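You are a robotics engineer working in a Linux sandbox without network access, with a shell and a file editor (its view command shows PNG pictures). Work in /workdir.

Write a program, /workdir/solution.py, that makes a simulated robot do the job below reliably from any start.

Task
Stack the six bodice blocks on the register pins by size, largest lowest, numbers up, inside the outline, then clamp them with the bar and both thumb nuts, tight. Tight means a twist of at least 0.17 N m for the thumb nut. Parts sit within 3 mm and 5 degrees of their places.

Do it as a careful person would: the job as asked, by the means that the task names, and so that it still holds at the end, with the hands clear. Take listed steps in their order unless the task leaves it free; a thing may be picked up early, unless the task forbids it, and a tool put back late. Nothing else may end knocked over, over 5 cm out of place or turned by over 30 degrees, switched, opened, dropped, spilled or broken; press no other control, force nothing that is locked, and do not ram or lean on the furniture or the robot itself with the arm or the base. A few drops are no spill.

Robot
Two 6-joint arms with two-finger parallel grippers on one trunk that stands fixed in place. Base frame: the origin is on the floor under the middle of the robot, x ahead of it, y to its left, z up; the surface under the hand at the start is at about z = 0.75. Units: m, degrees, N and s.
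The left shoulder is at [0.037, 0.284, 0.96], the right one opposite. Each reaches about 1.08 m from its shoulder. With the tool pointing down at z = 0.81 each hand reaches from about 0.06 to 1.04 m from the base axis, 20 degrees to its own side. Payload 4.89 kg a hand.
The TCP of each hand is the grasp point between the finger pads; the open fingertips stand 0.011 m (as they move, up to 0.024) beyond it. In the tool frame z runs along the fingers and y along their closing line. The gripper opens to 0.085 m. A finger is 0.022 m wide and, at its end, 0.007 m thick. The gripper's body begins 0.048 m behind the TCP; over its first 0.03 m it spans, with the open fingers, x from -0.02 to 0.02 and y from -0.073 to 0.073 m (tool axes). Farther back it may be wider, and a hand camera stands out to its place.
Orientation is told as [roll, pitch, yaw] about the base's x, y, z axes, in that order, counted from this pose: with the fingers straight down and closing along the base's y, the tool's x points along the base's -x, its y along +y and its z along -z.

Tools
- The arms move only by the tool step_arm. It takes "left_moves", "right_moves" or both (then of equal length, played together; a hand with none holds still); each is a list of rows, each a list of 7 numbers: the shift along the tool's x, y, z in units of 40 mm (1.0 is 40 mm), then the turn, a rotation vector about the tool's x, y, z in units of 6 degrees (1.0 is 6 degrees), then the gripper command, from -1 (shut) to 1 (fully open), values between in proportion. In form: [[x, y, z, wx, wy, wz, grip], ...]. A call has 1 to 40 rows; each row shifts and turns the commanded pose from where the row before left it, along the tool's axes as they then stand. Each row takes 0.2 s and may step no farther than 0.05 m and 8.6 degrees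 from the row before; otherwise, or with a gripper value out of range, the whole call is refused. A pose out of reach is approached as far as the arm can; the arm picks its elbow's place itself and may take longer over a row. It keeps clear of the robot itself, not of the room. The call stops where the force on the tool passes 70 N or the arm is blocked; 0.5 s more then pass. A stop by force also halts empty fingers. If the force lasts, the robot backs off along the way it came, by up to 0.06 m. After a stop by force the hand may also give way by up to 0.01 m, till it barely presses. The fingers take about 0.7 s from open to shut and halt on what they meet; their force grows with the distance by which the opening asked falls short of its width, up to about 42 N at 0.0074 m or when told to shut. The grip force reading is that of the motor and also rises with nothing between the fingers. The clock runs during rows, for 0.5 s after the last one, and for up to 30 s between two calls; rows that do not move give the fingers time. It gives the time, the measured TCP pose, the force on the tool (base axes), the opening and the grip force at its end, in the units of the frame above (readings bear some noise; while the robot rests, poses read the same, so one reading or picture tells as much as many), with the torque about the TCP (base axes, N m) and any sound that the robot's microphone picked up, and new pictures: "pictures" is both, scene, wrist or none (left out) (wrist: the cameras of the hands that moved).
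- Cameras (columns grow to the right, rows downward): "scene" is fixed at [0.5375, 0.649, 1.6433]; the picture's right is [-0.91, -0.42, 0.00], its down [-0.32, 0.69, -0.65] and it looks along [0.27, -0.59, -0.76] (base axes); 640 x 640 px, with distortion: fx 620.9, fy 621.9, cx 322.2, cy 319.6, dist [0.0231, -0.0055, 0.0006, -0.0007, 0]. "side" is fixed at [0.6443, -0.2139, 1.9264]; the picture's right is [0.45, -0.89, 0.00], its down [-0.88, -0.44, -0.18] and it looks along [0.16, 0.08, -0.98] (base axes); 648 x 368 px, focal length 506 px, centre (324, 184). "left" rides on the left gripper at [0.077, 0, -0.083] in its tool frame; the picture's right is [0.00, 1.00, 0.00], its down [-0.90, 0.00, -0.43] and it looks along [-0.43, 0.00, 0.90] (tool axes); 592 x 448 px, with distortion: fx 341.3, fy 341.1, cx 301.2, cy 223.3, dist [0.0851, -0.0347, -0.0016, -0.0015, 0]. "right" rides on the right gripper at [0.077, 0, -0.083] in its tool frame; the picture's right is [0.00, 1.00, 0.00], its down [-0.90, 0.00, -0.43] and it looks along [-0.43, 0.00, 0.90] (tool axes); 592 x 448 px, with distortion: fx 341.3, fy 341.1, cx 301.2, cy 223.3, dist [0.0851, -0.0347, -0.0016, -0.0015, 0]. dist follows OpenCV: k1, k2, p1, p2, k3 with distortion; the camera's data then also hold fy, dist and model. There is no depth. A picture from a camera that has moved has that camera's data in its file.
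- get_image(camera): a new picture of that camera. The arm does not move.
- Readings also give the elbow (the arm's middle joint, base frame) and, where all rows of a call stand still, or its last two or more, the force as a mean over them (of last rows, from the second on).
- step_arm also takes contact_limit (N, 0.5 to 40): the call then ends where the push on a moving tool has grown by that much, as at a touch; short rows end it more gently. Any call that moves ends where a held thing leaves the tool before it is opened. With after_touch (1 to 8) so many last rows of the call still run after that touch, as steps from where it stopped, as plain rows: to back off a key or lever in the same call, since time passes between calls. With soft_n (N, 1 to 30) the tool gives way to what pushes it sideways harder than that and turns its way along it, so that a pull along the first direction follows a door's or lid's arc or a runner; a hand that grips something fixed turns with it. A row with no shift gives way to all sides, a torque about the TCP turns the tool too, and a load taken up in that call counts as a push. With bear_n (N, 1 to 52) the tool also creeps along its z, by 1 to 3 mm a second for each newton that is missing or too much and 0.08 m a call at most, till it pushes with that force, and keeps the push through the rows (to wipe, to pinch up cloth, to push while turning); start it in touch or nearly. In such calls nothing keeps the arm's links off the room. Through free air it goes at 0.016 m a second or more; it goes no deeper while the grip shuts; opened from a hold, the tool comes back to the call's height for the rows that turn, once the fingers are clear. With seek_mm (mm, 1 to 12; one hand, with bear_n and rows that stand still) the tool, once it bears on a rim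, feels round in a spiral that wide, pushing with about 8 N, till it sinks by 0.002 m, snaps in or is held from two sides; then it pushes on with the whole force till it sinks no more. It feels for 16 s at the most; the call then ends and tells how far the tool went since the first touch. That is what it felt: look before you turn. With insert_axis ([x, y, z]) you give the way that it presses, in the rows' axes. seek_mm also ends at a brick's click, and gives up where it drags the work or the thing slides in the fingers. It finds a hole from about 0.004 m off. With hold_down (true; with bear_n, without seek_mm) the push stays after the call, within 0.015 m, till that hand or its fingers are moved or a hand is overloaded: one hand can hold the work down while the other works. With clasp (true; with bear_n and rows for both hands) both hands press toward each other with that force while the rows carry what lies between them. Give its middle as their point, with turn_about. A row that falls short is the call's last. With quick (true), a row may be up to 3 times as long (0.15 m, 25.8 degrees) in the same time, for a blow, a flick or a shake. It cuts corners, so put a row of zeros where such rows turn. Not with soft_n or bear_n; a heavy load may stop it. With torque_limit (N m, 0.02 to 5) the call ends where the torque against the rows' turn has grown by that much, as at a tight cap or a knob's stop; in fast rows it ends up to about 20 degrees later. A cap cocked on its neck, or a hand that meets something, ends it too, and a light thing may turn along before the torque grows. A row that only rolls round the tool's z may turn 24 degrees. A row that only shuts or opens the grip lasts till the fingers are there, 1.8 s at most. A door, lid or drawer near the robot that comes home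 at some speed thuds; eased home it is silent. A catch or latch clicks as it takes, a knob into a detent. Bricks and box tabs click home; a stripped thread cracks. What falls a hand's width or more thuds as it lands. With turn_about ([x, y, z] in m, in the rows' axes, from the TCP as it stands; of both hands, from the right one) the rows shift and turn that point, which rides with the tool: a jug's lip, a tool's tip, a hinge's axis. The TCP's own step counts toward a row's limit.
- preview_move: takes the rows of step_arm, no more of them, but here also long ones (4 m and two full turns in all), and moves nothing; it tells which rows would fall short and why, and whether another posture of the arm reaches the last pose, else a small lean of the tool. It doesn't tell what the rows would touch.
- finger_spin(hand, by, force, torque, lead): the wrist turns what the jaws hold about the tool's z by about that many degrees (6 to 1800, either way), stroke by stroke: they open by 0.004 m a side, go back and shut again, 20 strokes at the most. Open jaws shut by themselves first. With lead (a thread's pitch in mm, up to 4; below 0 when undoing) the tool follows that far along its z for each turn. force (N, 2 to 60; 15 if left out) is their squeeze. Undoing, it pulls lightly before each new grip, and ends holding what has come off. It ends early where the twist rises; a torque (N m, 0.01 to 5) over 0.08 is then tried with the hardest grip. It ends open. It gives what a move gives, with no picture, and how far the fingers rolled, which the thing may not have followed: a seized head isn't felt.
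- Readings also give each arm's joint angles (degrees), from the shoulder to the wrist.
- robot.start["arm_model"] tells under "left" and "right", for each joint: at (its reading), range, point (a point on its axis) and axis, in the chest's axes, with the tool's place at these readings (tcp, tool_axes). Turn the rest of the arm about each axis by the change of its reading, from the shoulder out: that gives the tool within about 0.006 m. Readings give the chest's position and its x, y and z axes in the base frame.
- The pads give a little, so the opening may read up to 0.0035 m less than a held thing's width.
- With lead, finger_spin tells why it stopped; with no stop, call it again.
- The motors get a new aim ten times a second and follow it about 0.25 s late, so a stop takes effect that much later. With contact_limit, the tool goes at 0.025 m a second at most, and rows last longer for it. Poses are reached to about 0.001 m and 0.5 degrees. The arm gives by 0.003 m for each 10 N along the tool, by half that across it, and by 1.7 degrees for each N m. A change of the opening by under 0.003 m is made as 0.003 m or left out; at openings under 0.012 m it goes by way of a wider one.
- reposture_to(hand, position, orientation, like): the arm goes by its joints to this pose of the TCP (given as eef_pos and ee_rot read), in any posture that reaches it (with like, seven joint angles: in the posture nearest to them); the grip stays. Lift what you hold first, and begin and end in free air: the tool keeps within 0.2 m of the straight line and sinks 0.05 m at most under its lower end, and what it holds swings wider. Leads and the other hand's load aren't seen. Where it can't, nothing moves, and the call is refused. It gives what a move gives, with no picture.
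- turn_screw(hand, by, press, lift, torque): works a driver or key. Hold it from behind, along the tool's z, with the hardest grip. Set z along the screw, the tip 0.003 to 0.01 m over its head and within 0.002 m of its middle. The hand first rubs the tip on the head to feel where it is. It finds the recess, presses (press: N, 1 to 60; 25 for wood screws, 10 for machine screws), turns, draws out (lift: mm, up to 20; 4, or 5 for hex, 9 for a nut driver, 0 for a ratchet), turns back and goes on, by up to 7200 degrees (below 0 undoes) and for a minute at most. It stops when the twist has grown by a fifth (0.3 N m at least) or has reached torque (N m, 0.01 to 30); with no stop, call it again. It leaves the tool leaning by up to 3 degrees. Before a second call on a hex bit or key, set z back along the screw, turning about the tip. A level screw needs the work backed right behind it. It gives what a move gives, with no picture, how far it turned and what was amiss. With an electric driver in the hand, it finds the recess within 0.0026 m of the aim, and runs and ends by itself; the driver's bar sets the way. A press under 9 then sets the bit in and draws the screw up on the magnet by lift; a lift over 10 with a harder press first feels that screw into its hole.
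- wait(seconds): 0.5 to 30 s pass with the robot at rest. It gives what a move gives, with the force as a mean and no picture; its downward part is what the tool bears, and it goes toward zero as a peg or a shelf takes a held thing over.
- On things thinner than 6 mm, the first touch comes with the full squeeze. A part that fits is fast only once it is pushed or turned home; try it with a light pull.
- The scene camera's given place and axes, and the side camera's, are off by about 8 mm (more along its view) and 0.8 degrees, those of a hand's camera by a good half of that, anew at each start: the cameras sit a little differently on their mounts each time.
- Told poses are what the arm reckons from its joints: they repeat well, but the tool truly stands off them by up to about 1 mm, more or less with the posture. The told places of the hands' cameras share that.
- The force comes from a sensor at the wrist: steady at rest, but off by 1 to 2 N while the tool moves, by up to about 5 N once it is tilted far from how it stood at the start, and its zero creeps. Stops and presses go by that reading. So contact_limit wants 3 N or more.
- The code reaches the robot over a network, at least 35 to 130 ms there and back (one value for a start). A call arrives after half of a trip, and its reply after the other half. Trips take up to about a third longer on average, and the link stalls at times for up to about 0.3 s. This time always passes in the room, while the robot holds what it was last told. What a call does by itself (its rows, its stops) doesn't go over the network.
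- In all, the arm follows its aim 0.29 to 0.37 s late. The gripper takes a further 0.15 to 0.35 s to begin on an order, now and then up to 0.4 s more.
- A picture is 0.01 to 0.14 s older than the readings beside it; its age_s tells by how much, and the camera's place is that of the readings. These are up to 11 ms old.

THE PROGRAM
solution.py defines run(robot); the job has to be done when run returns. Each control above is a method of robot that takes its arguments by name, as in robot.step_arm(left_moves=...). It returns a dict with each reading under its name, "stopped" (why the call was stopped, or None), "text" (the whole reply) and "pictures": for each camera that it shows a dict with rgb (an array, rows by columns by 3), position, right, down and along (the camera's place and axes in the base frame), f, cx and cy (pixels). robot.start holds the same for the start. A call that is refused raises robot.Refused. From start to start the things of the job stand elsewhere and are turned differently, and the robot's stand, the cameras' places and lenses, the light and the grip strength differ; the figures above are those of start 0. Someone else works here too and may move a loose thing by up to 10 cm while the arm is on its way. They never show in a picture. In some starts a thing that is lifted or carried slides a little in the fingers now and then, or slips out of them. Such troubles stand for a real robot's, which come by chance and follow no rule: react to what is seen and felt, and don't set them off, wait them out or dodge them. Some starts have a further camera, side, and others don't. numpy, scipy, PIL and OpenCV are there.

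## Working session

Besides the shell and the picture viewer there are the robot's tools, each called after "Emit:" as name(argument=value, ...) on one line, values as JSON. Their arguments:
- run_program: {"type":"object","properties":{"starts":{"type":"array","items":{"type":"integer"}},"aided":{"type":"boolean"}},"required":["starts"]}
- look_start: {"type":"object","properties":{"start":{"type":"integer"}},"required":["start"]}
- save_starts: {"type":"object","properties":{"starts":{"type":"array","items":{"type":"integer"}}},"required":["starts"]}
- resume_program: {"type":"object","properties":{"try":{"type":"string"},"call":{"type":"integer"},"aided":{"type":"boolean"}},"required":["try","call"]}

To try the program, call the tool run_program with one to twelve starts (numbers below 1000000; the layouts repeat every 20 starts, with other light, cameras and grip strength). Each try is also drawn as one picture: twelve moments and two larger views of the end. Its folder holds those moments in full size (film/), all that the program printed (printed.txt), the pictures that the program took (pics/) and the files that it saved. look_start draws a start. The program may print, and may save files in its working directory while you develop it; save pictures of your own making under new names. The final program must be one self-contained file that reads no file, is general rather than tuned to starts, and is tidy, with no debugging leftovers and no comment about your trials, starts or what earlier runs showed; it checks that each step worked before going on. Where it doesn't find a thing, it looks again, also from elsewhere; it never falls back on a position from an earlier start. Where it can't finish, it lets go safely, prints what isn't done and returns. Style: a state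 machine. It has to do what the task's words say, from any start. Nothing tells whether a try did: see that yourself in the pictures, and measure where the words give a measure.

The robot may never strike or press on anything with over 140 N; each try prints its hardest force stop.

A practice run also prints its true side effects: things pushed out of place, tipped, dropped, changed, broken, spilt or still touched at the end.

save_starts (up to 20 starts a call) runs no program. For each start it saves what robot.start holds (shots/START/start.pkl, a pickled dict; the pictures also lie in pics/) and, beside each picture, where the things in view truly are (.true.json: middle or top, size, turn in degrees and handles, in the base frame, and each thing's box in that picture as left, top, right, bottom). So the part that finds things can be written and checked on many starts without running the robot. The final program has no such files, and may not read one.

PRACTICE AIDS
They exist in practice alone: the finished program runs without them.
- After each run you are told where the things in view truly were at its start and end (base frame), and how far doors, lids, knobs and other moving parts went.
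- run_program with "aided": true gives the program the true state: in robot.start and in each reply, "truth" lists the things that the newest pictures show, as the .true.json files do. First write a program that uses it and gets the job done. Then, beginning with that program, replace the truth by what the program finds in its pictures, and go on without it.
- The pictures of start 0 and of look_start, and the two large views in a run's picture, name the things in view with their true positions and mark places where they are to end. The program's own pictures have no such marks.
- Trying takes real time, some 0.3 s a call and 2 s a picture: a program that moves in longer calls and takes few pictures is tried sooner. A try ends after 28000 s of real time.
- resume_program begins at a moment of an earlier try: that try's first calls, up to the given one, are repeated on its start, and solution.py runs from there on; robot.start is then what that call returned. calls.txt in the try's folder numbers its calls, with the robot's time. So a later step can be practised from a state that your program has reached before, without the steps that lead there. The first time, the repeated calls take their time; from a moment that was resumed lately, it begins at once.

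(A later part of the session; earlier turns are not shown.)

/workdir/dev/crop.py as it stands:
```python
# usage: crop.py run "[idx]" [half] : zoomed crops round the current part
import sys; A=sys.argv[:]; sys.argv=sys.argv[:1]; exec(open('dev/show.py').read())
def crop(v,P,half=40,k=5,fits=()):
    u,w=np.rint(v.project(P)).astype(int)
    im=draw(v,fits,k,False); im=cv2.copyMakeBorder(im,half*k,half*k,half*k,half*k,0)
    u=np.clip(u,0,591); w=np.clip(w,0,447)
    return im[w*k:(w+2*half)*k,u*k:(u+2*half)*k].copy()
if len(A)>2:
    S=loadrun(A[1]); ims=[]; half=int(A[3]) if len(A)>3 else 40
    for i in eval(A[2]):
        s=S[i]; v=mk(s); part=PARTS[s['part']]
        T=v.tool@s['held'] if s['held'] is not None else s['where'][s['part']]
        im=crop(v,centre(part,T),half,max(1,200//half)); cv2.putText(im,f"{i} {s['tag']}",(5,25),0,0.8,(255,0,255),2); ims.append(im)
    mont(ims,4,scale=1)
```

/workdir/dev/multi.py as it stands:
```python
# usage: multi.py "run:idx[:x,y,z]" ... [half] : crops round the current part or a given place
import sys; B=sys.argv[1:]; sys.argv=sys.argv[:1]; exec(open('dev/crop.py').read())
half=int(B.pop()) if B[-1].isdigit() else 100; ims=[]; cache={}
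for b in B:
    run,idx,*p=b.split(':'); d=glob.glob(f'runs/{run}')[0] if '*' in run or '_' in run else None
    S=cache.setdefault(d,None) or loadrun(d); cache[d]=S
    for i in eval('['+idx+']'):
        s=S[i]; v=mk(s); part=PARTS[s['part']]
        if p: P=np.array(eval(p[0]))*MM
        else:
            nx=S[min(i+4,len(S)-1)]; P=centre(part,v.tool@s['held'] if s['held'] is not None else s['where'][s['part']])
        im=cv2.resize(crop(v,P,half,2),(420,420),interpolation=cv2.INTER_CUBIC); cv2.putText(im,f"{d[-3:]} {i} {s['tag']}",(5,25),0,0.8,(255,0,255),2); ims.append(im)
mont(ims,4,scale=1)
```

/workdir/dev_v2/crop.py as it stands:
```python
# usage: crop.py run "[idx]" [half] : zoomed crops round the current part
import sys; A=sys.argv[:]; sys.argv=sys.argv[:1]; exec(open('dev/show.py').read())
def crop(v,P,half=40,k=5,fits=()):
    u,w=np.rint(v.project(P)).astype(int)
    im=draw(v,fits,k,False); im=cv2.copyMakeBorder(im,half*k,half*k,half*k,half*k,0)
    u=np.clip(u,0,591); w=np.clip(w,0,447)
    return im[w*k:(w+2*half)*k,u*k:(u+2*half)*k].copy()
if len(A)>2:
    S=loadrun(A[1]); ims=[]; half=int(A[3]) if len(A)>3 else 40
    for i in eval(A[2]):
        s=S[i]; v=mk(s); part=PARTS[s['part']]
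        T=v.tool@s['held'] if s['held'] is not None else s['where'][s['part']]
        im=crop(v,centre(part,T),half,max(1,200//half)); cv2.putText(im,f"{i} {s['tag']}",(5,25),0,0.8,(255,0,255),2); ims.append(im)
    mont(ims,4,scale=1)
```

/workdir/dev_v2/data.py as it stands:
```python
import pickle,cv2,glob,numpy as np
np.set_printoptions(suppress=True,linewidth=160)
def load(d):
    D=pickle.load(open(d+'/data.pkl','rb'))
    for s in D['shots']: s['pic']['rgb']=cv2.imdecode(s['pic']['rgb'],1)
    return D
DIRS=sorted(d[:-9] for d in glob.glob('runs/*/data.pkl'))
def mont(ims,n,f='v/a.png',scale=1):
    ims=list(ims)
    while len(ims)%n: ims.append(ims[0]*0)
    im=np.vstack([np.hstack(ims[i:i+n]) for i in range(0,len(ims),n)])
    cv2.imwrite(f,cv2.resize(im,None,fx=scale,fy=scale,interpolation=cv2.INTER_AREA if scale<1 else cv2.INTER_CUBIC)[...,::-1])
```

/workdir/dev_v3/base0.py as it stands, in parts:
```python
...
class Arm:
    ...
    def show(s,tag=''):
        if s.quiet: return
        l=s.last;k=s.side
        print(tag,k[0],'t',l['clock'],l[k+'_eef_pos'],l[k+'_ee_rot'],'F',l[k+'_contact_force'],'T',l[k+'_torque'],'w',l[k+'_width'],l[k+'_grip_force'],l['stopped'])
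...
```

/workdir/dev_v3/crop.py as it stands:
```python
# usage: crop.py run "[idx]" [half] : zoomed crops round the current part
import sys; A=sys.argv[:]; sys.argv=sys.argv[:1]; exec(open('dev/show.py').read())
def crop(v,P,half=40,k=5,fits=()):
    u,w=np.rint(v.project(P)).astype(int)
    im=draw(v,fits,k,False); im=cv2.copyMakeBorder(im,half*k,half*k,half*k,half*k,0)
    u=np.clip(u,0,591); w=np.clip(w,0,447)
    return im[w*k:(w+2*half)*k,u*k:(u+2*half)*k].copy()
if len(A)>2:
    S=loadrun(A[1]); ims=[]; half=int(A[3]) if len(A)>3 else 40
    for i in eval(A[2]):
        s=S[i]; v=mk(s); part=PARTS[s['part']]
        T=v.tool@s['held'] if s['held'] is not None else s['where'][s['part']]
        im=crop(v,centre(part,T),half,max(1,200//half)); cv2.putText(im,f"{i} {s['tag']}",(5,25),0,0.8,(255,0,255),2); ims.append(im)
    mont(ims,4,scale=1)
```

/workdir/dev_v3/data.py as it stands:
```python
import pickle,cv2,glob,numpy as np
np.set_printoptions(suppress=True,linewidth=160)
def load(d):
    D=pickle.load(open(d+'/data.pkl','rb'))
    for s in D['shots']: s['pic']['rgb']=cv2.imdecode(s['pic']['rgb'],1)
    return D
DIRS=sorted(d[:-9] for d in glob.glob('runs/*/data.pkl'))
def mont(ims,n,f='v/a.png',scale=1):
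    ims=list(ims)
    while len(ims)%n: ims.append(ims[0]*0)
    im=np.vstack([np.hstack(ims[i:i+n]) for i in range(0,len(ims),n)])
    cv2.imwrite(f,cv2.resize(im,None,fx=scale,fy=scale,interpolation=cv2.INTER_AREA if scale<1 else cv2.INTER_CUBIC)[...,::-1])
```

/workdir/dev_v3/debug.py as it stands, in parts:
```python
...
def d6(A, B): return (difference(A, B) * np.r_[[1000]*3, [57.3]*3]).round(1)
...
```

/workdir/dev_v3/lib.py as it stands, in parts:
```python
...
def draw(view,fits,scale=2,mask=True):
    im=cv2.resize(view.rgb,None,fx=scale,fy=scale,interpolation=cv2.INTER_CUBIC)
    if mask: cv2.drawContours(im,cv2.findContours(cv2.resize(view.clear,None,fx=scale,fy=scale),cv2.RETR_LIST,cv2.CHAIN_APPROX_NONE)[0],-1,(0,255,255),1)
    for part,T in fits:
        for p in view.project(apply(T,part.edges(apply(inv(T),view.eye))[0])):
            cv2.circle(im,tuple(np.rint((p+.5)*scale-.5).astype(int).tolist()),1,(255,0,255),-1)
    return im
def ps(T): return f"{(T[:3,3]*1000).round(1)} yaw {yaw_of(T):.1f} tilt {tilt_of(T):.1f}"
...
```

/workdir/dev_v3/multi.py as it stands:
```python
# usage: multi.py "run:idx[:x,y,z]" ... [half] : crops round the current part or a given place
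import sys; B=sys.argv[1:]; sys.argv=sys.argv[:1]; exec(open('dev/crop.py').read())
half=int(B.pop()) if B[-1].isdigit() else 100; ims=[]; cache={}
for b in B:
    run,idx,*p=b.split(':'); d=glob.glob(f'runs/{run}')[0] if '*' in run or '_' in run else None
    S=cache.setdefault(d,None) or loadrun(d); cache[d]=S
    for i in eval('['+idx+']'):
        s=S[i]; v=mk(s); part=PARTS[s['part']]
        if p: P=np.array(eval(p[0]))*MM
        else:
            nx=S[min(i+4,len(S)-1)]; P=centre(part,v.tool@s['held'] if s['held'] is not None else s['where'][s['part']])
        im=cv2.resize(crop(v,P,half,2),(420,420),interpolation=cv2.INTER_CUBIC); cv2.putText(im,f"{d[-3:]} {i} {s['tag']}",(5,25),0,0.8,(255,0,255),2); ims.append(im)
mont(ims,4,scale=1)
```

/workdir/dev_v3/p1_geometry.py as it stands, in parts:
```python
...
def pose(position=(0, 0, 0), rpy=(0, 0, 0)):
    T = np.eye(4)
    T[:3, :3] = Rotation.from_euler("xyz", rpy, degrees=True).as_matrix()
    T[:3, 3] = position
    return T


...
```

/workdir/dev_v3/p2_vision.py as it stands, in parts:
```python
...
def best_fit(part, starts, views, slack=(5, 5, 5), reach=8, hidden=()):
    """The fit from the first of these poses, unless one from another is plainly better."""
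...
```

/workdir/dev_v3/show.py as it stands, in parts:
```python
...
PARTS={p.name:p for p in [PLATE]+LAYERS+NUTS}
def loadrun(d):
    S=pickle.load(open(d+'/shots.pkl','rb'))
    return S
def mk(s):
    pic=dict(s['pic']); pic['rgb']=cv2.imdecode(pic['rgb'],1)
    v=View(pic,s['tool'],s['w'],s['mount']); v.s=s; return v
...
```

View /workdir/v/a.png

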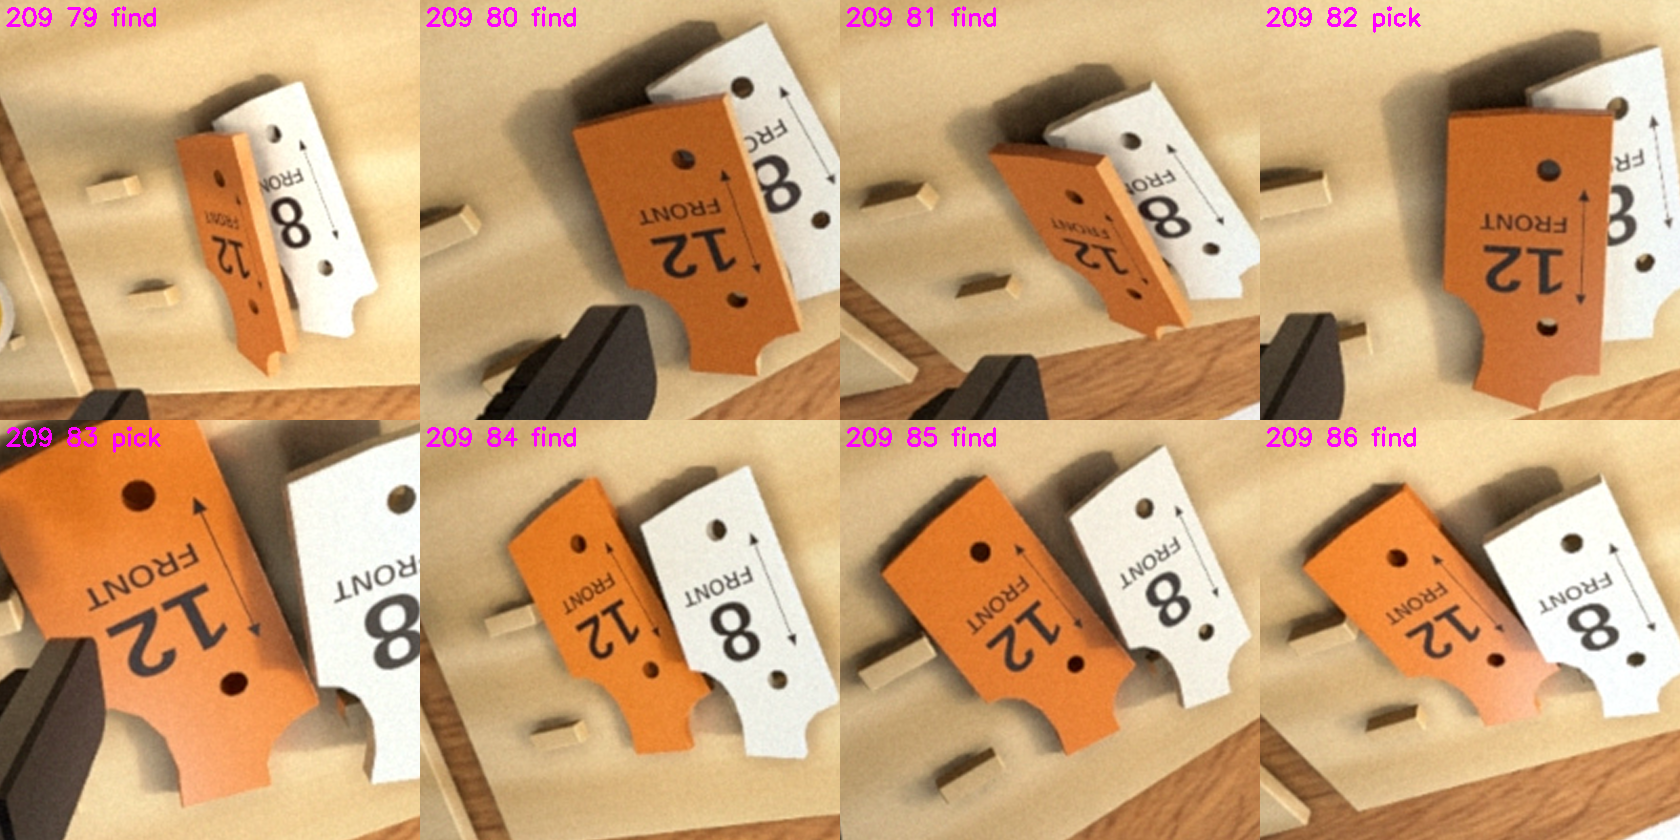

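```bash
cd /workdir && sed -n 207,440p runs/028_start218/log.txt | grep -v '^       ' | cut -c1-170 | grep -v '^    #' | awk 'NR<=150' | grep -v 'register plate' | head -130
```

```text
  DROP block 8 #297 leg 1 row 4 at [822.  74. 885.] w 0.0
  !! Setback('dropped on purpose')
RECOVER block 8 #297 t647
FIND block 8 #298 t648
    best_fit block 8 [114, 115, 116] sup 0.54 h 0.23 w 0.45 vis 1.00 [810.   72.1 767.6] yaw -87.7 tilt 21.2 d [ 2.4 -6.  -4.2 12.9  1.3  0.7]
    best_fit block 8 [114, 115, 116] sup 0.61 h 0.74 w 0.54 vis 1.00 [807.9  70.3 770.5] yaw -86.6 tilt 29.9 d [-0.4 -1.3  0.6 17.3  0.8  0.7]
DRAG block 8 #302 t657
FIND block 8 #309 t675
    best_fit block 8 [117, 118, 119] sup 0.20 h 0.36 w 0.15 vis 1.00 [830.4  76.2 766.2] yaw -90.5 tilt 48.3 d [  0.2   0.6  -5.2  11.1 -10.8 -15.3]
    best_fit block 8 [117, 118, 119] sup 0.55 h 0.69 w 0.48 vis 1.00 [829.8  68.3 768.5] yaw -88.5 tilt 28.4 d [ 0.1 -1.5 -2.  22.2 -0.3  1.2]
DRAG block 8 #313 t684
FIND block 8 #320 t703
    best_fit block 8 [120, 121, 122] sup 0.17 h 0.28 w 0.13 vis 1.00 [845.5  85.6 770.6] yaw -86.5 tilt 27.4 d [-0.6 -0.   0.5 -0.7 -0.4  0.2]
    best_fit block 8 [120, 121, 122] sup 0.54 h 0.66 w 0.40 vis 1.00 [841.8  67.2 768.3] yaw -86.2 tilt 28.6 d [ 0.2 -1.6 -1.8 21.5  0.2  1.6]
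    best_fit block 8 [120, 121, 122] sup 0.29 h 0.10 w 0.26 vis 1.00 [848.7 162.4 766.5] yaw 180.0 tilt 7.1 d [ 0.7 -0.4 -1.4  2.5  1.   1. ]
    best_fit block 8 [120, 121, 122] sup 0.35 h 0.30 w 0.30 vis 1.00 [842.1  68.9 765.7] yaw -89.0 tilt 175.3 d [ 0.7  1.2 -1.2 -1.1 -0.6  2.9]
    best_fit block 8 [120, 121, 122] sup 0.26 h 0.28 w 0.17 vis 1.00 [826.6 115.6 751.6] yaw -94.6 tilt 168.3 d [-0.2 -0.7 -0.3 -2.4 -1.6 -2.3]
    best_fit block 8 [120, 121, 122] sup 0.28 h 0.13 w 0.25 vis 1.00 [830.6 211.1 751.9] yaw -93.3 tilt 174.8 d [ 0.4  0.  -0.1  0.3 -0.3 -0. ]
    best_fit block 8 [120, 121, 122] sup 0.30 h 0.16 w 0.19 vis 1.00 [835.9  65.4 782.4] yaw -88.1 tilt 5.2 d [ 1.4 -0.1 -0.7  5.1 -0.  -0.1]
    search [123, 124, 125, 126, 127, 128, 129, 130, 131, 132, 133, 134] 
    search [123, 124, 125, 126, 127, 128, 129, 130, 131, 132, 133, 134] 
    cpu 11.4
FIND block 8 #338 t749
    best_fit block 8 [135, 136, 137] sup 0.55 h 0.67 w 0.50 vis 1.00 [841.6  67.6 768.5] yaw -87.0 tilt 24.8 d [ 1.  -1.3 -2.4 25.   0.4  0.5]
    best_fit block 8 [135, 136, 137] sup 0.54 h 0.70 w 0.49 vis 1.00 [841.7  67.8 768.4] yaw -86.9 tilt 24.0 d [ 0.2 -1.1 -0.9 18.8  0.8  1. ]
    best_fit block 8 [135, 136, 137] sup 0.38 h 0.04 w 0.32 vis 1.00 [842.4  60.2 757.5] yaw 87.2 tilt 164.2 d [-1.   0.   0.1  0.8  1.2 -0. ]
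    best_fit block 8 [135, 136, 137] sup 0.32 h 0.11 w 0.24 vis 1.00 [850.5 122.3 754.5] yaw 180.0 tilt 164.2 d [ 0.5  0.  -0.4  0.7 -4.5 -0.1]
    best_fit block 8 [135, 136, 137] sup 0.22 h 0.35 w 0.19 vis 1.00 [840.7  59.3 770.2] yaw 74.6 tilt 3.0 d [ 0.5  0.1 -0.6  0.2 -0.5 -0.3]
    best_fit block 8 [135, 136, 137] sup 0.29 h 0.20 w 0.24 vis 1.00 [841.8  67.8 768.4] yaw -90.1 tilt 170.4 d [ 0.8  0.9  1.4  1.1 -3.8  2. ]
    best_fit block 8 [135, 136, 137] sup 0.29 h 0.10 w 0.02 vis 1.00 [814.5 202.3 751.4] yaw 89.7 tilt 10.9 d [ 0.8  0.8 -2.2  3.  -1.4 -0.5]
    search [138, 139, 140, 141, 142, 143, 144, 145, 146, 147, 148, 149] 
    search [138, 139, 140, 141, 142, 143, 144, 145, 146, 147, 148, 149] 
    cpu 11.6
FIND block 8 #357 t803
    best_fit block 8 [150, 151, 152] sup 0.54 h 0.65 w 0.50 vis 1.00 [841.6  67.6 768.9] yaw -86.8 tilt 25.2 d [ 0.2 -1.5 -0.8 20.7  0.7  1.1]
    best_fit block 8 [150, 151, 152] sup 0.54 h 0.65 w 0.50 vis 1.00 [841.6  67.6 768.9] yaw -86.8 tilt 25.3 d [-0.  -1.5 -0.3 18.7  0.9  1.2]
    best_fit block 8 [150, 151, 152] sup 0.31 h 0.14 w 0.26 vis 1.00 [848.2 162.8 764.8] yaw -179.9 tilt 1.1 d [-0.4 -0.5  1.4 -0.8  1.1  0.1]
    best_fit block 8 [150, 151, 152] sup 0.30 h 0.26 w 0.20 vis 1.00 [818.9  58.9 759.6] yaw 89.1 tilt 14.0 d [-1.5 -0.6  1.1  8.2 -0.2  0.6]
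    best_fit block 8 [150, 151, 152] sup 0.33 h 0.12 w 0.23 vis 1.00 [850.6 122.5 754.9] yaw 179.7 tilt 163.2 d [ 0.5  0.2 -0.4  1.  -5.6 -0. ]
    best_fit block 8 [150, 151, 152] sup 0.26 h 0.21 w 0.23 vis 1.00 [841.8  66.6 768.3] yaw -92.0 tilt 172.6 d [ 0.2  1.5  1.9  0.9 -3.   2.4]
    best_fit block 8 [150, 151, 152] sup 0.33 h 0.29 w 0.31 vis 1.00 [818.7  58.  766. ] yaw 91.8 tilt 13.9 d [ 2.   0.3 -5.6 11.4  0.4  1.5]
    search [153, 154, 155, 156, 157, 158, 159, 160, 161, 162, 163, 164] 
    search [153, 154, 155, 156, 157, 158, 159, 160, 161, 162, 163, 164] 
    cpu 11.9
FIND block 8 #376 t858
    best_fit block 8 [165, 166, 167] sup 0.55 h 0.69 w 0.48 vis 1.00 [841.6  67.5 768.5] yaw -86.9 tilt 24.8 d [ 0.4 -1.3 -1.9 23.   1.1  0.9]
    best_fit block 8 [165, 166, 167] sup 0.54 h 0.66 w 0.47 vis 1.00 [841.6  67.4 768.5] yaw -86.8 tilt 25.2 d [ 0.  -1.3 -0.4 18.6  0.8  0.9]
    best_fit block 8 [165, 166, 167] sup 0.30 h 0.15 w 0.23 vis 1.00 [848.6 163.2 763.2] yaw -179.6 tilt 2.5 d [-0.1  0.2  0.6 -0.2  1.7  0. ]
    best_fit block 8 [165, 166, 167] sup 0.32 h 0.07 w 0.17 vis 1.00 [840.   57.  765.7] yaw 87.4 tilt 178.0 d [ 0.1  0.1 -0.1  0.3 -0.2  0.1]
    best_fit block 8 [165, 166, 167] sup 0.27 h 0.23 w 0.22 vis 1.00 [841.5  66.9 767.9] yaw -91.3 tilt 171.9 d [-0.   1.5  1.6  2.4 -2.3  2.1]
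    best_fit block 8 [165, 166, 167] sup 0.32 h 0.13 w 0.24 vis 1.00 [850.4 121.9 754.6] yaw 179.9 tilt 166.4 d [ 0.5  0.  -0.6  0.1 -3.9 -0. ]
    best_fit block 8 [165, 166, 167] sup 0.28 h 0.12 w 0.08 vis 1.00 [828.9 211.6 751.3] yaw -95.0 tilt 178.0 d [ 0.5  0.3 -0.4 -0.8 -3.  -2.5]
    search [168, 169, 170, 171, 172, 173, 174, 175, 176, 177, 178, 179] 
    search [168, 169, 170, 171, 172, 173, 174, 175, 176, 177, 178, 179] 
    cpu 11.1
FIND block 8 #395 t912
    best_fit block 8 [180, 181, 182] sup 0.55 h 0.69 w 0.49 vis 1.00 [841.5  67.7 769.2] yaw -87.1 tilt 25.1 d [ 0.3 -1.1 -1.5 23.   0.9  0.8]
DRAG block 8 #400 t929
FIND block 8 #407 t945
    best_fit block 8 [183, 184, 185] sup 0.23 h 0.45 w 0.15 vis 1.00 [850.8  86.4 773.7] yaw -87.9 tilt 50.5 d [-1.1 -2.5  3.5 22.6  1.1 -0.6]
    best_fit block 8 [183, 184, 185] sup 0.62 h 0.81 w 0.53 vis 1.00 [847.8  67.  767.8] yaw -88.0 tilt 28.0 d [-1.2 -1.6  2.4 11.5  0.3 -0.1]
DRAG block 8 #411 t954
FIND block 8 #418 t973
    best_fit block 8 [186, 187, 188] sup 0.15 h 0.19 w 0.13 vis 1.00 [856.7  88.6 774.3] yaw -88.5 tilt 31.1 d [-1.1  0.   1.9  1.4  0.9 -0.1]
    best_fit block 8 [186, 187, 188] sup 0.71 h 0.93 w 0.62 vis 1.00 [854.8  67.2 769. ] yaw -91.0 tilt 27.8 d [-0.  -1.1 -0.2 20.9 -0.3 -0.2]
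DRAG block 8 #422 t981
FIND block 8 #429 t1000
    best_fit block 8 [189, 190, 191] sup 0.16 h 0.26 w 0.13 vis 1.00 [872.2  84.3 766.8] yaw -91.1 tilt 27.9 d [ 0.1 -0.2 -0.8 -0.2  0.5  0. ]
    best_fit block 8 [189, 190, 191] sup 0.71 h 0.91 w 0.67 vis 1.00 [864.5  69.  769.8] yaw -90.9 tilt 25.4 d [-0.  -1.1 -0.3 20.9 -0.4 -0.2]
    plan left rpy [ 4.  0. -1.] grip [-21.   0.  90.] [-1.3 13.9  5. ] joints [-16.  29.  86.  15.   1.] rest False cpu 3.4
PICK block 8 #433 t1008
    fit block 8 [192, 193] sup 0.69 h 0.97 w 0.68 vis 1.00 [864.9  68.8 769.6] yaw -90.8 tilt 25.5 d [ 0.4 -0.2 -0.2  0.1  0.1  0.1]
ALIGN block 8 #443 t1032
    best_fit block 8 [195] sup 0.33 h 0.10 w 0.33 vis 0.77 [806.9 223.4 881.4] yaw -90.3 tilt 23.1 d [-0.7  0.9  3.4  1.8  1.1  0.3]
    fit block 8 [195] sup 0.21 h 0.08 w 0.21 vis 0.80 [807.7 222.4 878.1] yaw -90.1 tilt 21.3 d [ 0.2 -0.1  0.1  0.   0.   0.1]
SET_DOWN block 8 #445 t1035
FIND block 8 #452 t1051
    best_fit block 8 [196, 197, 198] sup 0.68 h 0.88 w 0.64 vis 1.00 [866.2  67.6 769.1] yaw -85.3 tilt 25.2 d [ 0. -0. -0.  0. -0.  0.]
    plan left rpy [ 4. -2.  4.] grip [-21.   0.  90.] [-1.3 13.9  5. ] joints [-16.  32.  86.  20.   1.] rest False cpu 0.5
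PICK block 8 #456 t1059
    fit block 8 [199, 200] sup 0.63 h 0.87 w 0.57 vis 1.00 [866.4  67.6 768.9] yaw -85.5 tilt 25.2 d [ 0.1  0.1 -0.2  0.1  0.3 -0. ]
ALIGN block 8 #466 t1079
    best_fit block 8 [202] sup 0.33 h 0.13 w 0.33 vis 0.78 [806.1 223.3 883.8] yaw -91.0 tilt 22.7 d [-0.5  1.2  5.6  1.3  3.2  0.2]
    fit block 8 [202] sup 0.15 h 0.10 w 0.15 vis 0.81 [806.6 222.1 878.2] yaw -89.7 tilt 21.2 d [-0.1 -0.   0.   0.  -0.1  0.1]
SET_DOWN block 8 #468 t1083
FIND block 8 #475 t1098
    best_fit block 8 [203, 204, 205] sup 0.72 h 0.91 w 0.66 vis 1.00 [866.3  69.9 770.2] yaw -82.1 tilt 24.9 d [ 0.1  1.2  2.  -0.6  2.   0.5]
    plan left rpy [ 4. -0.  8.] grip [-21.  -4.  90.] [-1.3 18.5  5.8] joints [-15.  27.  86.  23.   1.] rest False cpu 0.5
PICK block 8 #479 t1106
    fit block 8 [206, 207] sup 0.67 h 0.97 w 0.66 vis 1.00 [866.6  69.9 770.1] yaw -81.9 tilt 25.1 d [ 0.4  0.1 -0.1  0.3 -0.1  0.1]
ALIGN block 8 #489 t1127
    best_fit block 8 [209] sup 0.27 h 0.35 w 0.27 vis 0.75 [816.3 223.7 884. ] yaw -96.4 tilt 32.3 d [ 9.4  1.5  3.7  1.1 19.6  1.9]
    fit block 8 [209] sup 0.12 h 0.01 w 0.12 vis 0.82 [806.9 222.2 880.3] yaw -90.3 tilt 21.4 d [-0.1 -0.   0.   0.  -0.   0.4]
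SET_DOWN block 8 #491 t1130
FIND block 8 #498 t1147
    best_fit block 8 [210, 211, 212] sup 0.72 h 0.91 w 0.64 vis 1.00 [867.   70.2 770.1] yaw -80.0 tilt 27.9 d [ 0. -0. -0.  0. -0.  0.]
    plan left rpy [ 7. -2.  9.] grip [-21.   0.  90.] [-1.3 19.9  5. ] joints [-16.  26.  83.  25.   1.] rest False cpu 0.5
PICK block 8 #502 t1155
    fit block 8 [213, 214] sup 0.67 h 0.96 w 0.64 vis 1.00 [867.5  70.3 769.9] yaw -80.0 tilt 27.9 d [ 0.4  0.1 -0.2  0.   0.1 -0. ]
ALIGN block 8 #512 t1175
    best_fit block 8 [216] sup 0.22 h 0.16 w 0.22 vis 0.99 [797.  221.3 874.2] yaw -91.0 tilt 24.4 d [-9.9 -1.3 -3.7  3.   1.2 -0.5]
    fit block 8 [216] sup 0.18 h 0.08 w 0.18 vis 0.83 [807.1 222.5 877.9] yaw -90.2 tilt 21.4 d [ 0.2 -0.1  0.   0.   0.1 -0.2]
SET_DOWN block 8 #514 t1179
FIND block 8 #521 t1195
    best_fit block 8 [217, 218, 219] sup 0.35 h 0.45 w 0.28 vis 1.00 [870.1  70.6 772.3] yaw -77.4 tilt 27.9 d [ 0.9  0.2  3.1 -3.4 12.9  4.6]
    best_fit block 8 [217, 218, 219] sup 0.72 h 0.89 w 0.65 vis 1.00 [869.1  72.  770.2] yaw -77.3 tilt 22.9 d [ 0.3 -1.2 -0.6 19.5  6.3 -1.5]
    plan left rpy [ 1.  1. 13.] grip [-21.  -4.  90.] [-1.3 18.5  5.8] joints [-14.  26.  89.  27.   1.] rest False cpu 3.2
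PICK block 8 #525 t1203
    fit block 8 [220, 221] sup 0.67 h 0.94 w 0.66 vis 1.00 [869.3  72.1 770.3] yaw -77.4 tilt 23.3 d [ 0.2  0.2  0.1  0.3  0.2 -0. ]
  !! Setback('the fingers missed the block 8')
RECOVER block 8 #532 t1221
FIND block 8 #535 t1225
    best_fit block 8 [222, 223, 224] sup 0.28 h 0.40 w 0.12 vis 1.00 [873.4  67.6 774.5] yaw -71.9 tilt 61.2 d [ 1.8 -5.5  4.2 35.4  9.9  0.9]
    best_fit block 8 [222, 223, 224] sup 0.77 h 0.81 w 0.73 vis 1.00 [879.5  37.9 756.7] yaw 102.7 tilt 174.8 d [-0.2 -0.   0.3  1.3  0.4 -0.1]
    plan left rpy [  -1.    3. -167.] grip [-180.   -8.  -90.] [  6.4  10.9 -19.8] joints [ -16.   26.   87. -151.    1.] rest False cpu 2.8
PICK block 8 #539 t1234
    fit block 8 [225, 226] sup 0.92 h 0.84 w 0.91 vis 1.00 [879.7  37.9 757. ] yaw 102.5 tilt 175.0 d [ 0.2  0.   0.3  0.4 -0.2 -0.1]
HAND_OVER block 8 #549 t1260
    best_fit block 8 [227] sup 0.78 h 0.76 w 0.78 vis 0.82 [879.9  37.9 866.2] yaw 102.8 tilt 174.5 d [-0.3  0.3 -0.1  0.4  0.6  0.3]
    fit block 8 [227] sup 0.77 h 0.75 w 0.77 vis 0.82 [880.   37.9 866.4] yaw 102.8 tilt 174.8 d [-0.2  0.2  0.2  0.2  0.3  0.3]
    best_fit block 8 [228] sup 0.84 h 0.99 w 0.84 vis 0.83 [ 769.2  199.6 1020.5] yaw 63.0 tilt 90.3 d [-0.3 -0.2  0.1  0.2 -0.1 -0.3]
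    fit block 8 [228] sup 0.83 h 0.99 w 0.83 vis 0.83 [ 769.4  199.7 1020.5] yaw 51.2 tilt 90.2 d [-0.2 -0.1  0.1  0.1 -0.1 -0.2]
    fit block 8 [229, 230] sup 0.68 h 0.53 w 0.67 vis 1.00 [ 768.1  198.2 1020.7] yaw 76.0 tilt 90.5 d [-1.3 -1.5  0.1  0.4 -0.   0.6]
SET_DOWN block 8 #564 t1291
FIND block 8 #571 t1321
    best_fit block 8 [231, 232, 233] sup 0.67 h 0.60 w 0.61 vis 1.00 [768.2 -81.9 773.3] yaw -85.9 tilt 1.1 d [ 0.  0. -0.  0. -0.  0.]
    plan left rpy [ 1. -0.  4.] grip [ 0.  0. 90.] [ 6.4 13.9 12.5] joints [-27.  36.  89.  31.   1.] rest False cpu 0.5
PICK block 8 #575 t1330
    fit block 8 [234, 235] sup 0.88 h 0.96 w 0.87 vis 1.00 [768.4 -81.3 772.8] yaw -85.7 tilt 0.5 d [ 0.2  0.6 -0.5 -0.4  0.5  0.2]
ALIGN block 8 #586 t1354
```

```bash
cd /workdir && grep -n -A12 'DROP clamp' runs/028_start218/log.txt | cut -c1-170; N=$(grep -A5 'DROP clamp' runs/028_start218/log.txt | grep -o '\[[0-9]*, [0-9]*, [0-9]*\]' | head -1 | tr -d '[] '); python3 dev/multi.py 028_start218:114,135,192,195,202 028_start218:$N:804,61,758 110
```

```text
406:  DROP clamp bar #615 leg 1 row 9 at [806.  79. 885.] w 0.0
407-  !! Setback('dropped on purpose')
408-RECOVER clamp bar #615 t1413
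409-FIND clamp bar #616 t1414
410-    best_fit clamp bar [246, 247, 248] sup 0.44 h 0.46 w 0.16 vis 1.00 [807.8  68.6 767.8] yaw 89.0 tilt 74.7 d [ 0.2 -7.5 -4.3 70.5  1.  -1.6]
411-    best_fit clamp bar [246, 247, 248] sup 0.39 h 0.14 w 0.36 vis 1.00 [806.8  53.2 757.7] yaw 91.1 tilt 11.7 d [ 0.   0.1  0.  -0.6  0.6  0.1]
412-    best_fit clamp bar [246, 247, 248] sup 0.32 h 0.14 w 0.13 vis 1.00 [798.6  65.2 778.7] yaw 90.7 tilt 5.4 d [ 0.1  0.  -0.5  3.7  0.7 -0.4]
413-    best_fit clamp bar [246, 247, 248] sup 0.35 h 0.15 w 0.33 vis 1.00 [820.  220.1 755.9] yaw 86.8 tilt 12.7 d [-0.3  0.2 -0.8  3.6 -3.  -0.6]
414-    best_fit clamp bar [246, 247, 248] sup 0.31 h 0.15 w 0.17 vis 1.00 [801.5 210.  773.3] yaw 88.2 tilt 21.9 d [ 0.6 -0.1 -0.5  3.9  1.5 -0.2]
415-    best_fit clamp bar [246, 247, 248] sup 0.33 h 0.13 w 0.27 vis 1.00 [813.8 214.6 770.4] yaw 91.5 tilt 21.0 d [ 0.7  1.  -2.2 -9.   2.6  0.5]
416-    best_fit clamp bar [246, 247, 248] sup 0.30 h 0.15 w 0.24 vis 1.00 [805.8 220.9 755.7] yaw 86.9 tilt 12.5 d [ 0.5  0.2 -1.2  4.5 -0.7 -0.1]
417-    search [249, 250, 251, 252, 253, 254, 255, 256, 257, 258, 259, 260] 
418-       register plate [786.7 150.3 765.4] yaw -90.1 tilt 0.2
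```

View /workdir/v/a.png

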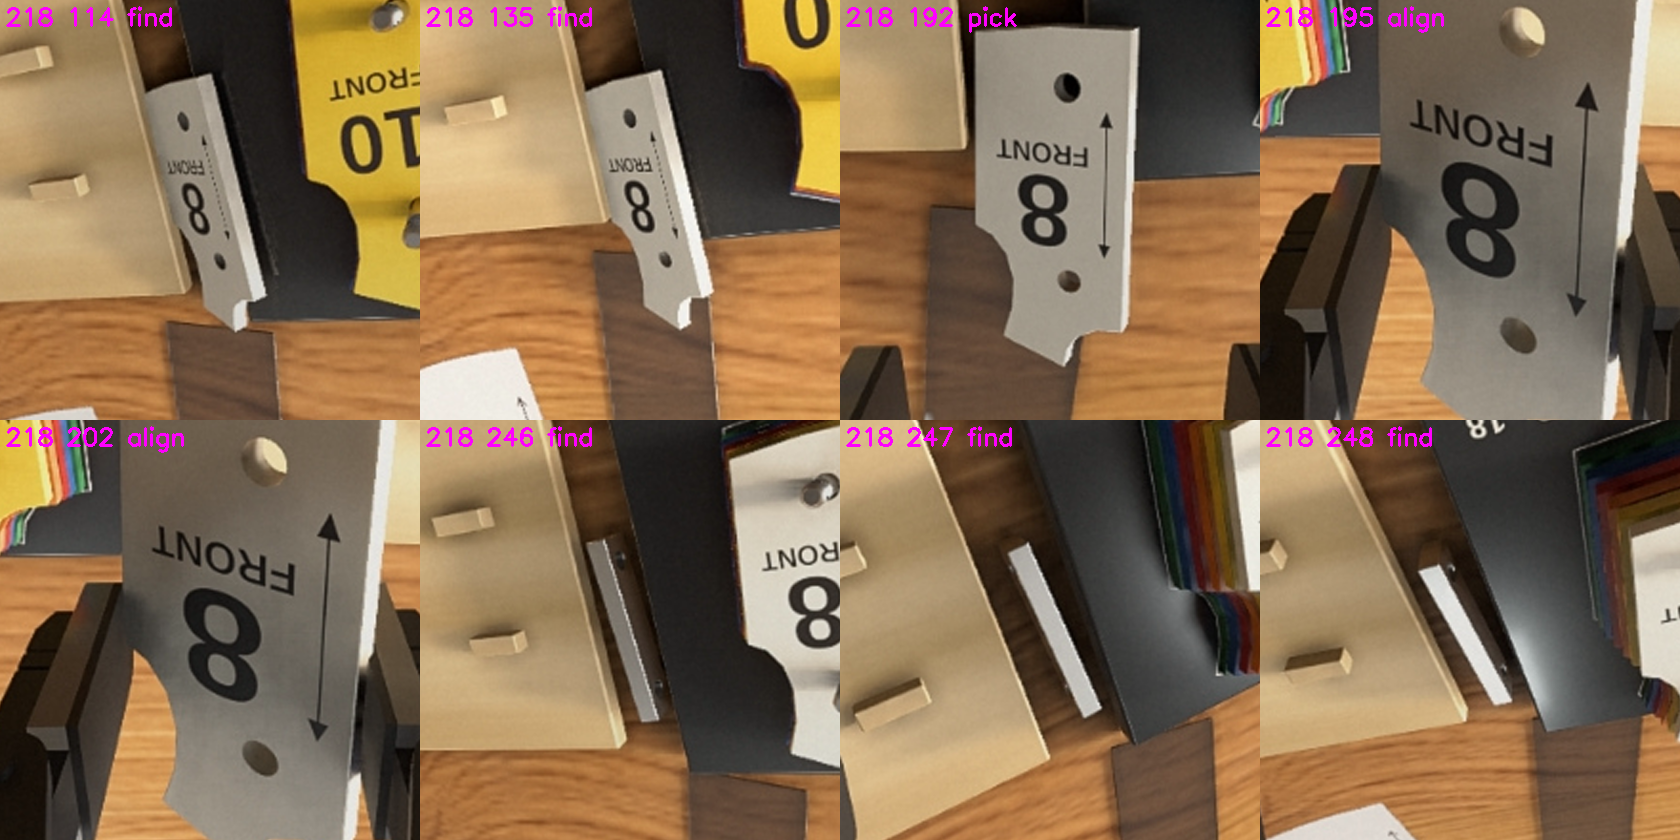

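```bash
cd /workdir && cat dev/lib.py | head -40; cat > /tmp/t.py <<'E'
import sys; sys.argv=sys.argv[:1]; exec(open('dev/show.py').read())
S=loadrun('runs/028_start218'); ims=[]
for i in (194,195,202,209):
    s=S[i]; v=mk(s); part=PARTS[s['part']]; T=v.tool@s['held']
    f=best_fit(part,[T]+[T@pose(part.middle,(0,r,0))@pose(-part.middle) for r in (-20,-10,10,20)],[v],(5,5,10),12)
    print(i,s['w'],part.width,ps(T),ps(f.pose),f.support,f.holes, d6(f.pose,T))
    ims.append(draw(v,[(part,T)],2,False))
mont(ims,2,scale=0.7)
E
python3 /tmp/t.py
```

```text
import glob,time
for f in sorted(glob.glob('dev/p[0-9]_*.py')): exec(open(f).read())
exec(open('dev/data.py').read())
def mkviews(shots,side,tags=None,mount=None):
    S=[s for s in shots if s['side']==side]
    if mount is None:
        ms=[told_mount(s['pic'],tool_pose(s['pos'],s['rot'])) for s in S]; mount=nudged(ms[0],np.mean([difference(m,ms[0]) for m in ms],0))
    V=[]
    for s in S:
        if tags and s['tag'] not in tags: continue
        v=View(s['pic'],tool_pose(s['pos'],s['rot']),s['w'],mount); v.s=s; V.append(v)
    return V,mount
def draw(view,fits,scale=2,mask=True):
    im=cv2.resize(view.rgb,None,fx=scale,fy=scale,interpolation=cv2.INTER_CUBIC)
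    if mask: cv2.drawContours(im,cv2.findContours(cv2.resize(view.clear,None,fx=scale,fy=scale),cv2.RETR_LIST,cv2.CHAIN_APPROX_NONE)[0],-1,(0,255,255),1)
    for part,T in fits:
        for p in view.project(apply(T,part.edges(apply(inv(T),view.eye))[0])):
            cv2.circle(im,tuple(np.rint((p+.5)*scale-.5).astype(int).tolist()),1,(255,0,255),-1)
    return im
def ps(T): return f"{(T[:3,3]*1000).round(1)} yaw {yaw_of(T):.1f} tilt {tilt_of(T):.1f}"
def tool_rpy(T): return Rotation.from_matrix((T @ TOOL_DOWN)[:3, :3]).as_euler('xyz', degrees=True)
import warnings; warnings.filterwarnings('ignore', 'Gimbal')Traceback (most recent call last):
  File "/tmp/t.py", line 6, in <module>
    print(i,s['w'],part.width,ps(T),ps(f.pose),f.support,f.holes, d6(f.pose,T))
                                                                  ^^
NameError: name 'd6' is not defined
```

View /workdir/v/a.png

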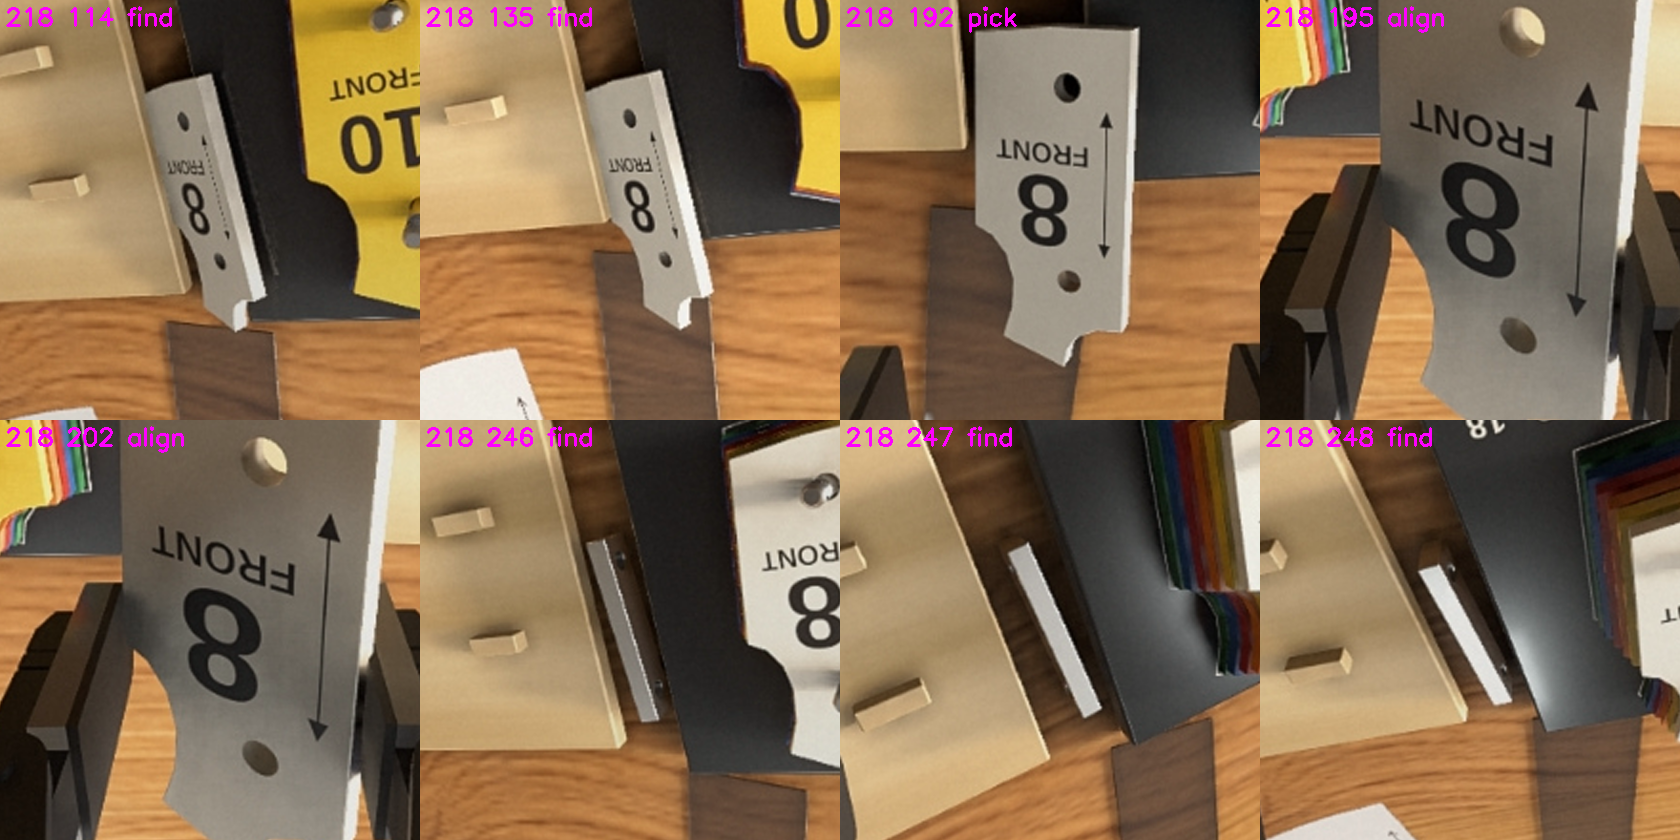

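```bash
cd /workdir && echo "def d6(A, B): return (difference(A, B) * np.r_[[1000]*3, [57.3]*3]).round(1)" >> dev/lib.py && python3 /tmp/t.py
```

```text
194 0.0416 0.044865 [808.1  82.6 878.2] yaw -90.1 tilt 21.3 [807.3  84.2 878.8] yaw -89.5 tilt 22.7 0.241680265190777 0.0985123864705317 [-0.8  1.6  0.6  1.2 -2.5 -0.4]
195 0.0416 0.044865 [807.5 222.4 878. ] yaw -90.2 tilt 21.3 [806.4 224.  883.5] yaw -88.2 tilt 26.1 0.3633707689111458 0.4745735802153925 [-1.2  1.5  5.5  4.8  1.1  2.5]
202 0.0416 0.044865 [806.6 222.1 878.2] yaw -89.9 tilt 21.2 [806.2 223.2 883.2] yaw -91.0 tilt 25.6 0.3361556561505207 0.13566937438851184 [-0.4  1.2  5.   4.3  2.6 -0. ]
209 0.0424 0.044865 [806.9 222.2 880.3] yaw -90.6 tilt 21.4 [808.8 221.7 879.8] yaw -87.2 tilt 32.2 0.29458527275290713 0.06930120205301957 [ 1.8 -0.5 -0.5 11.2 -2.5  2. ]
```

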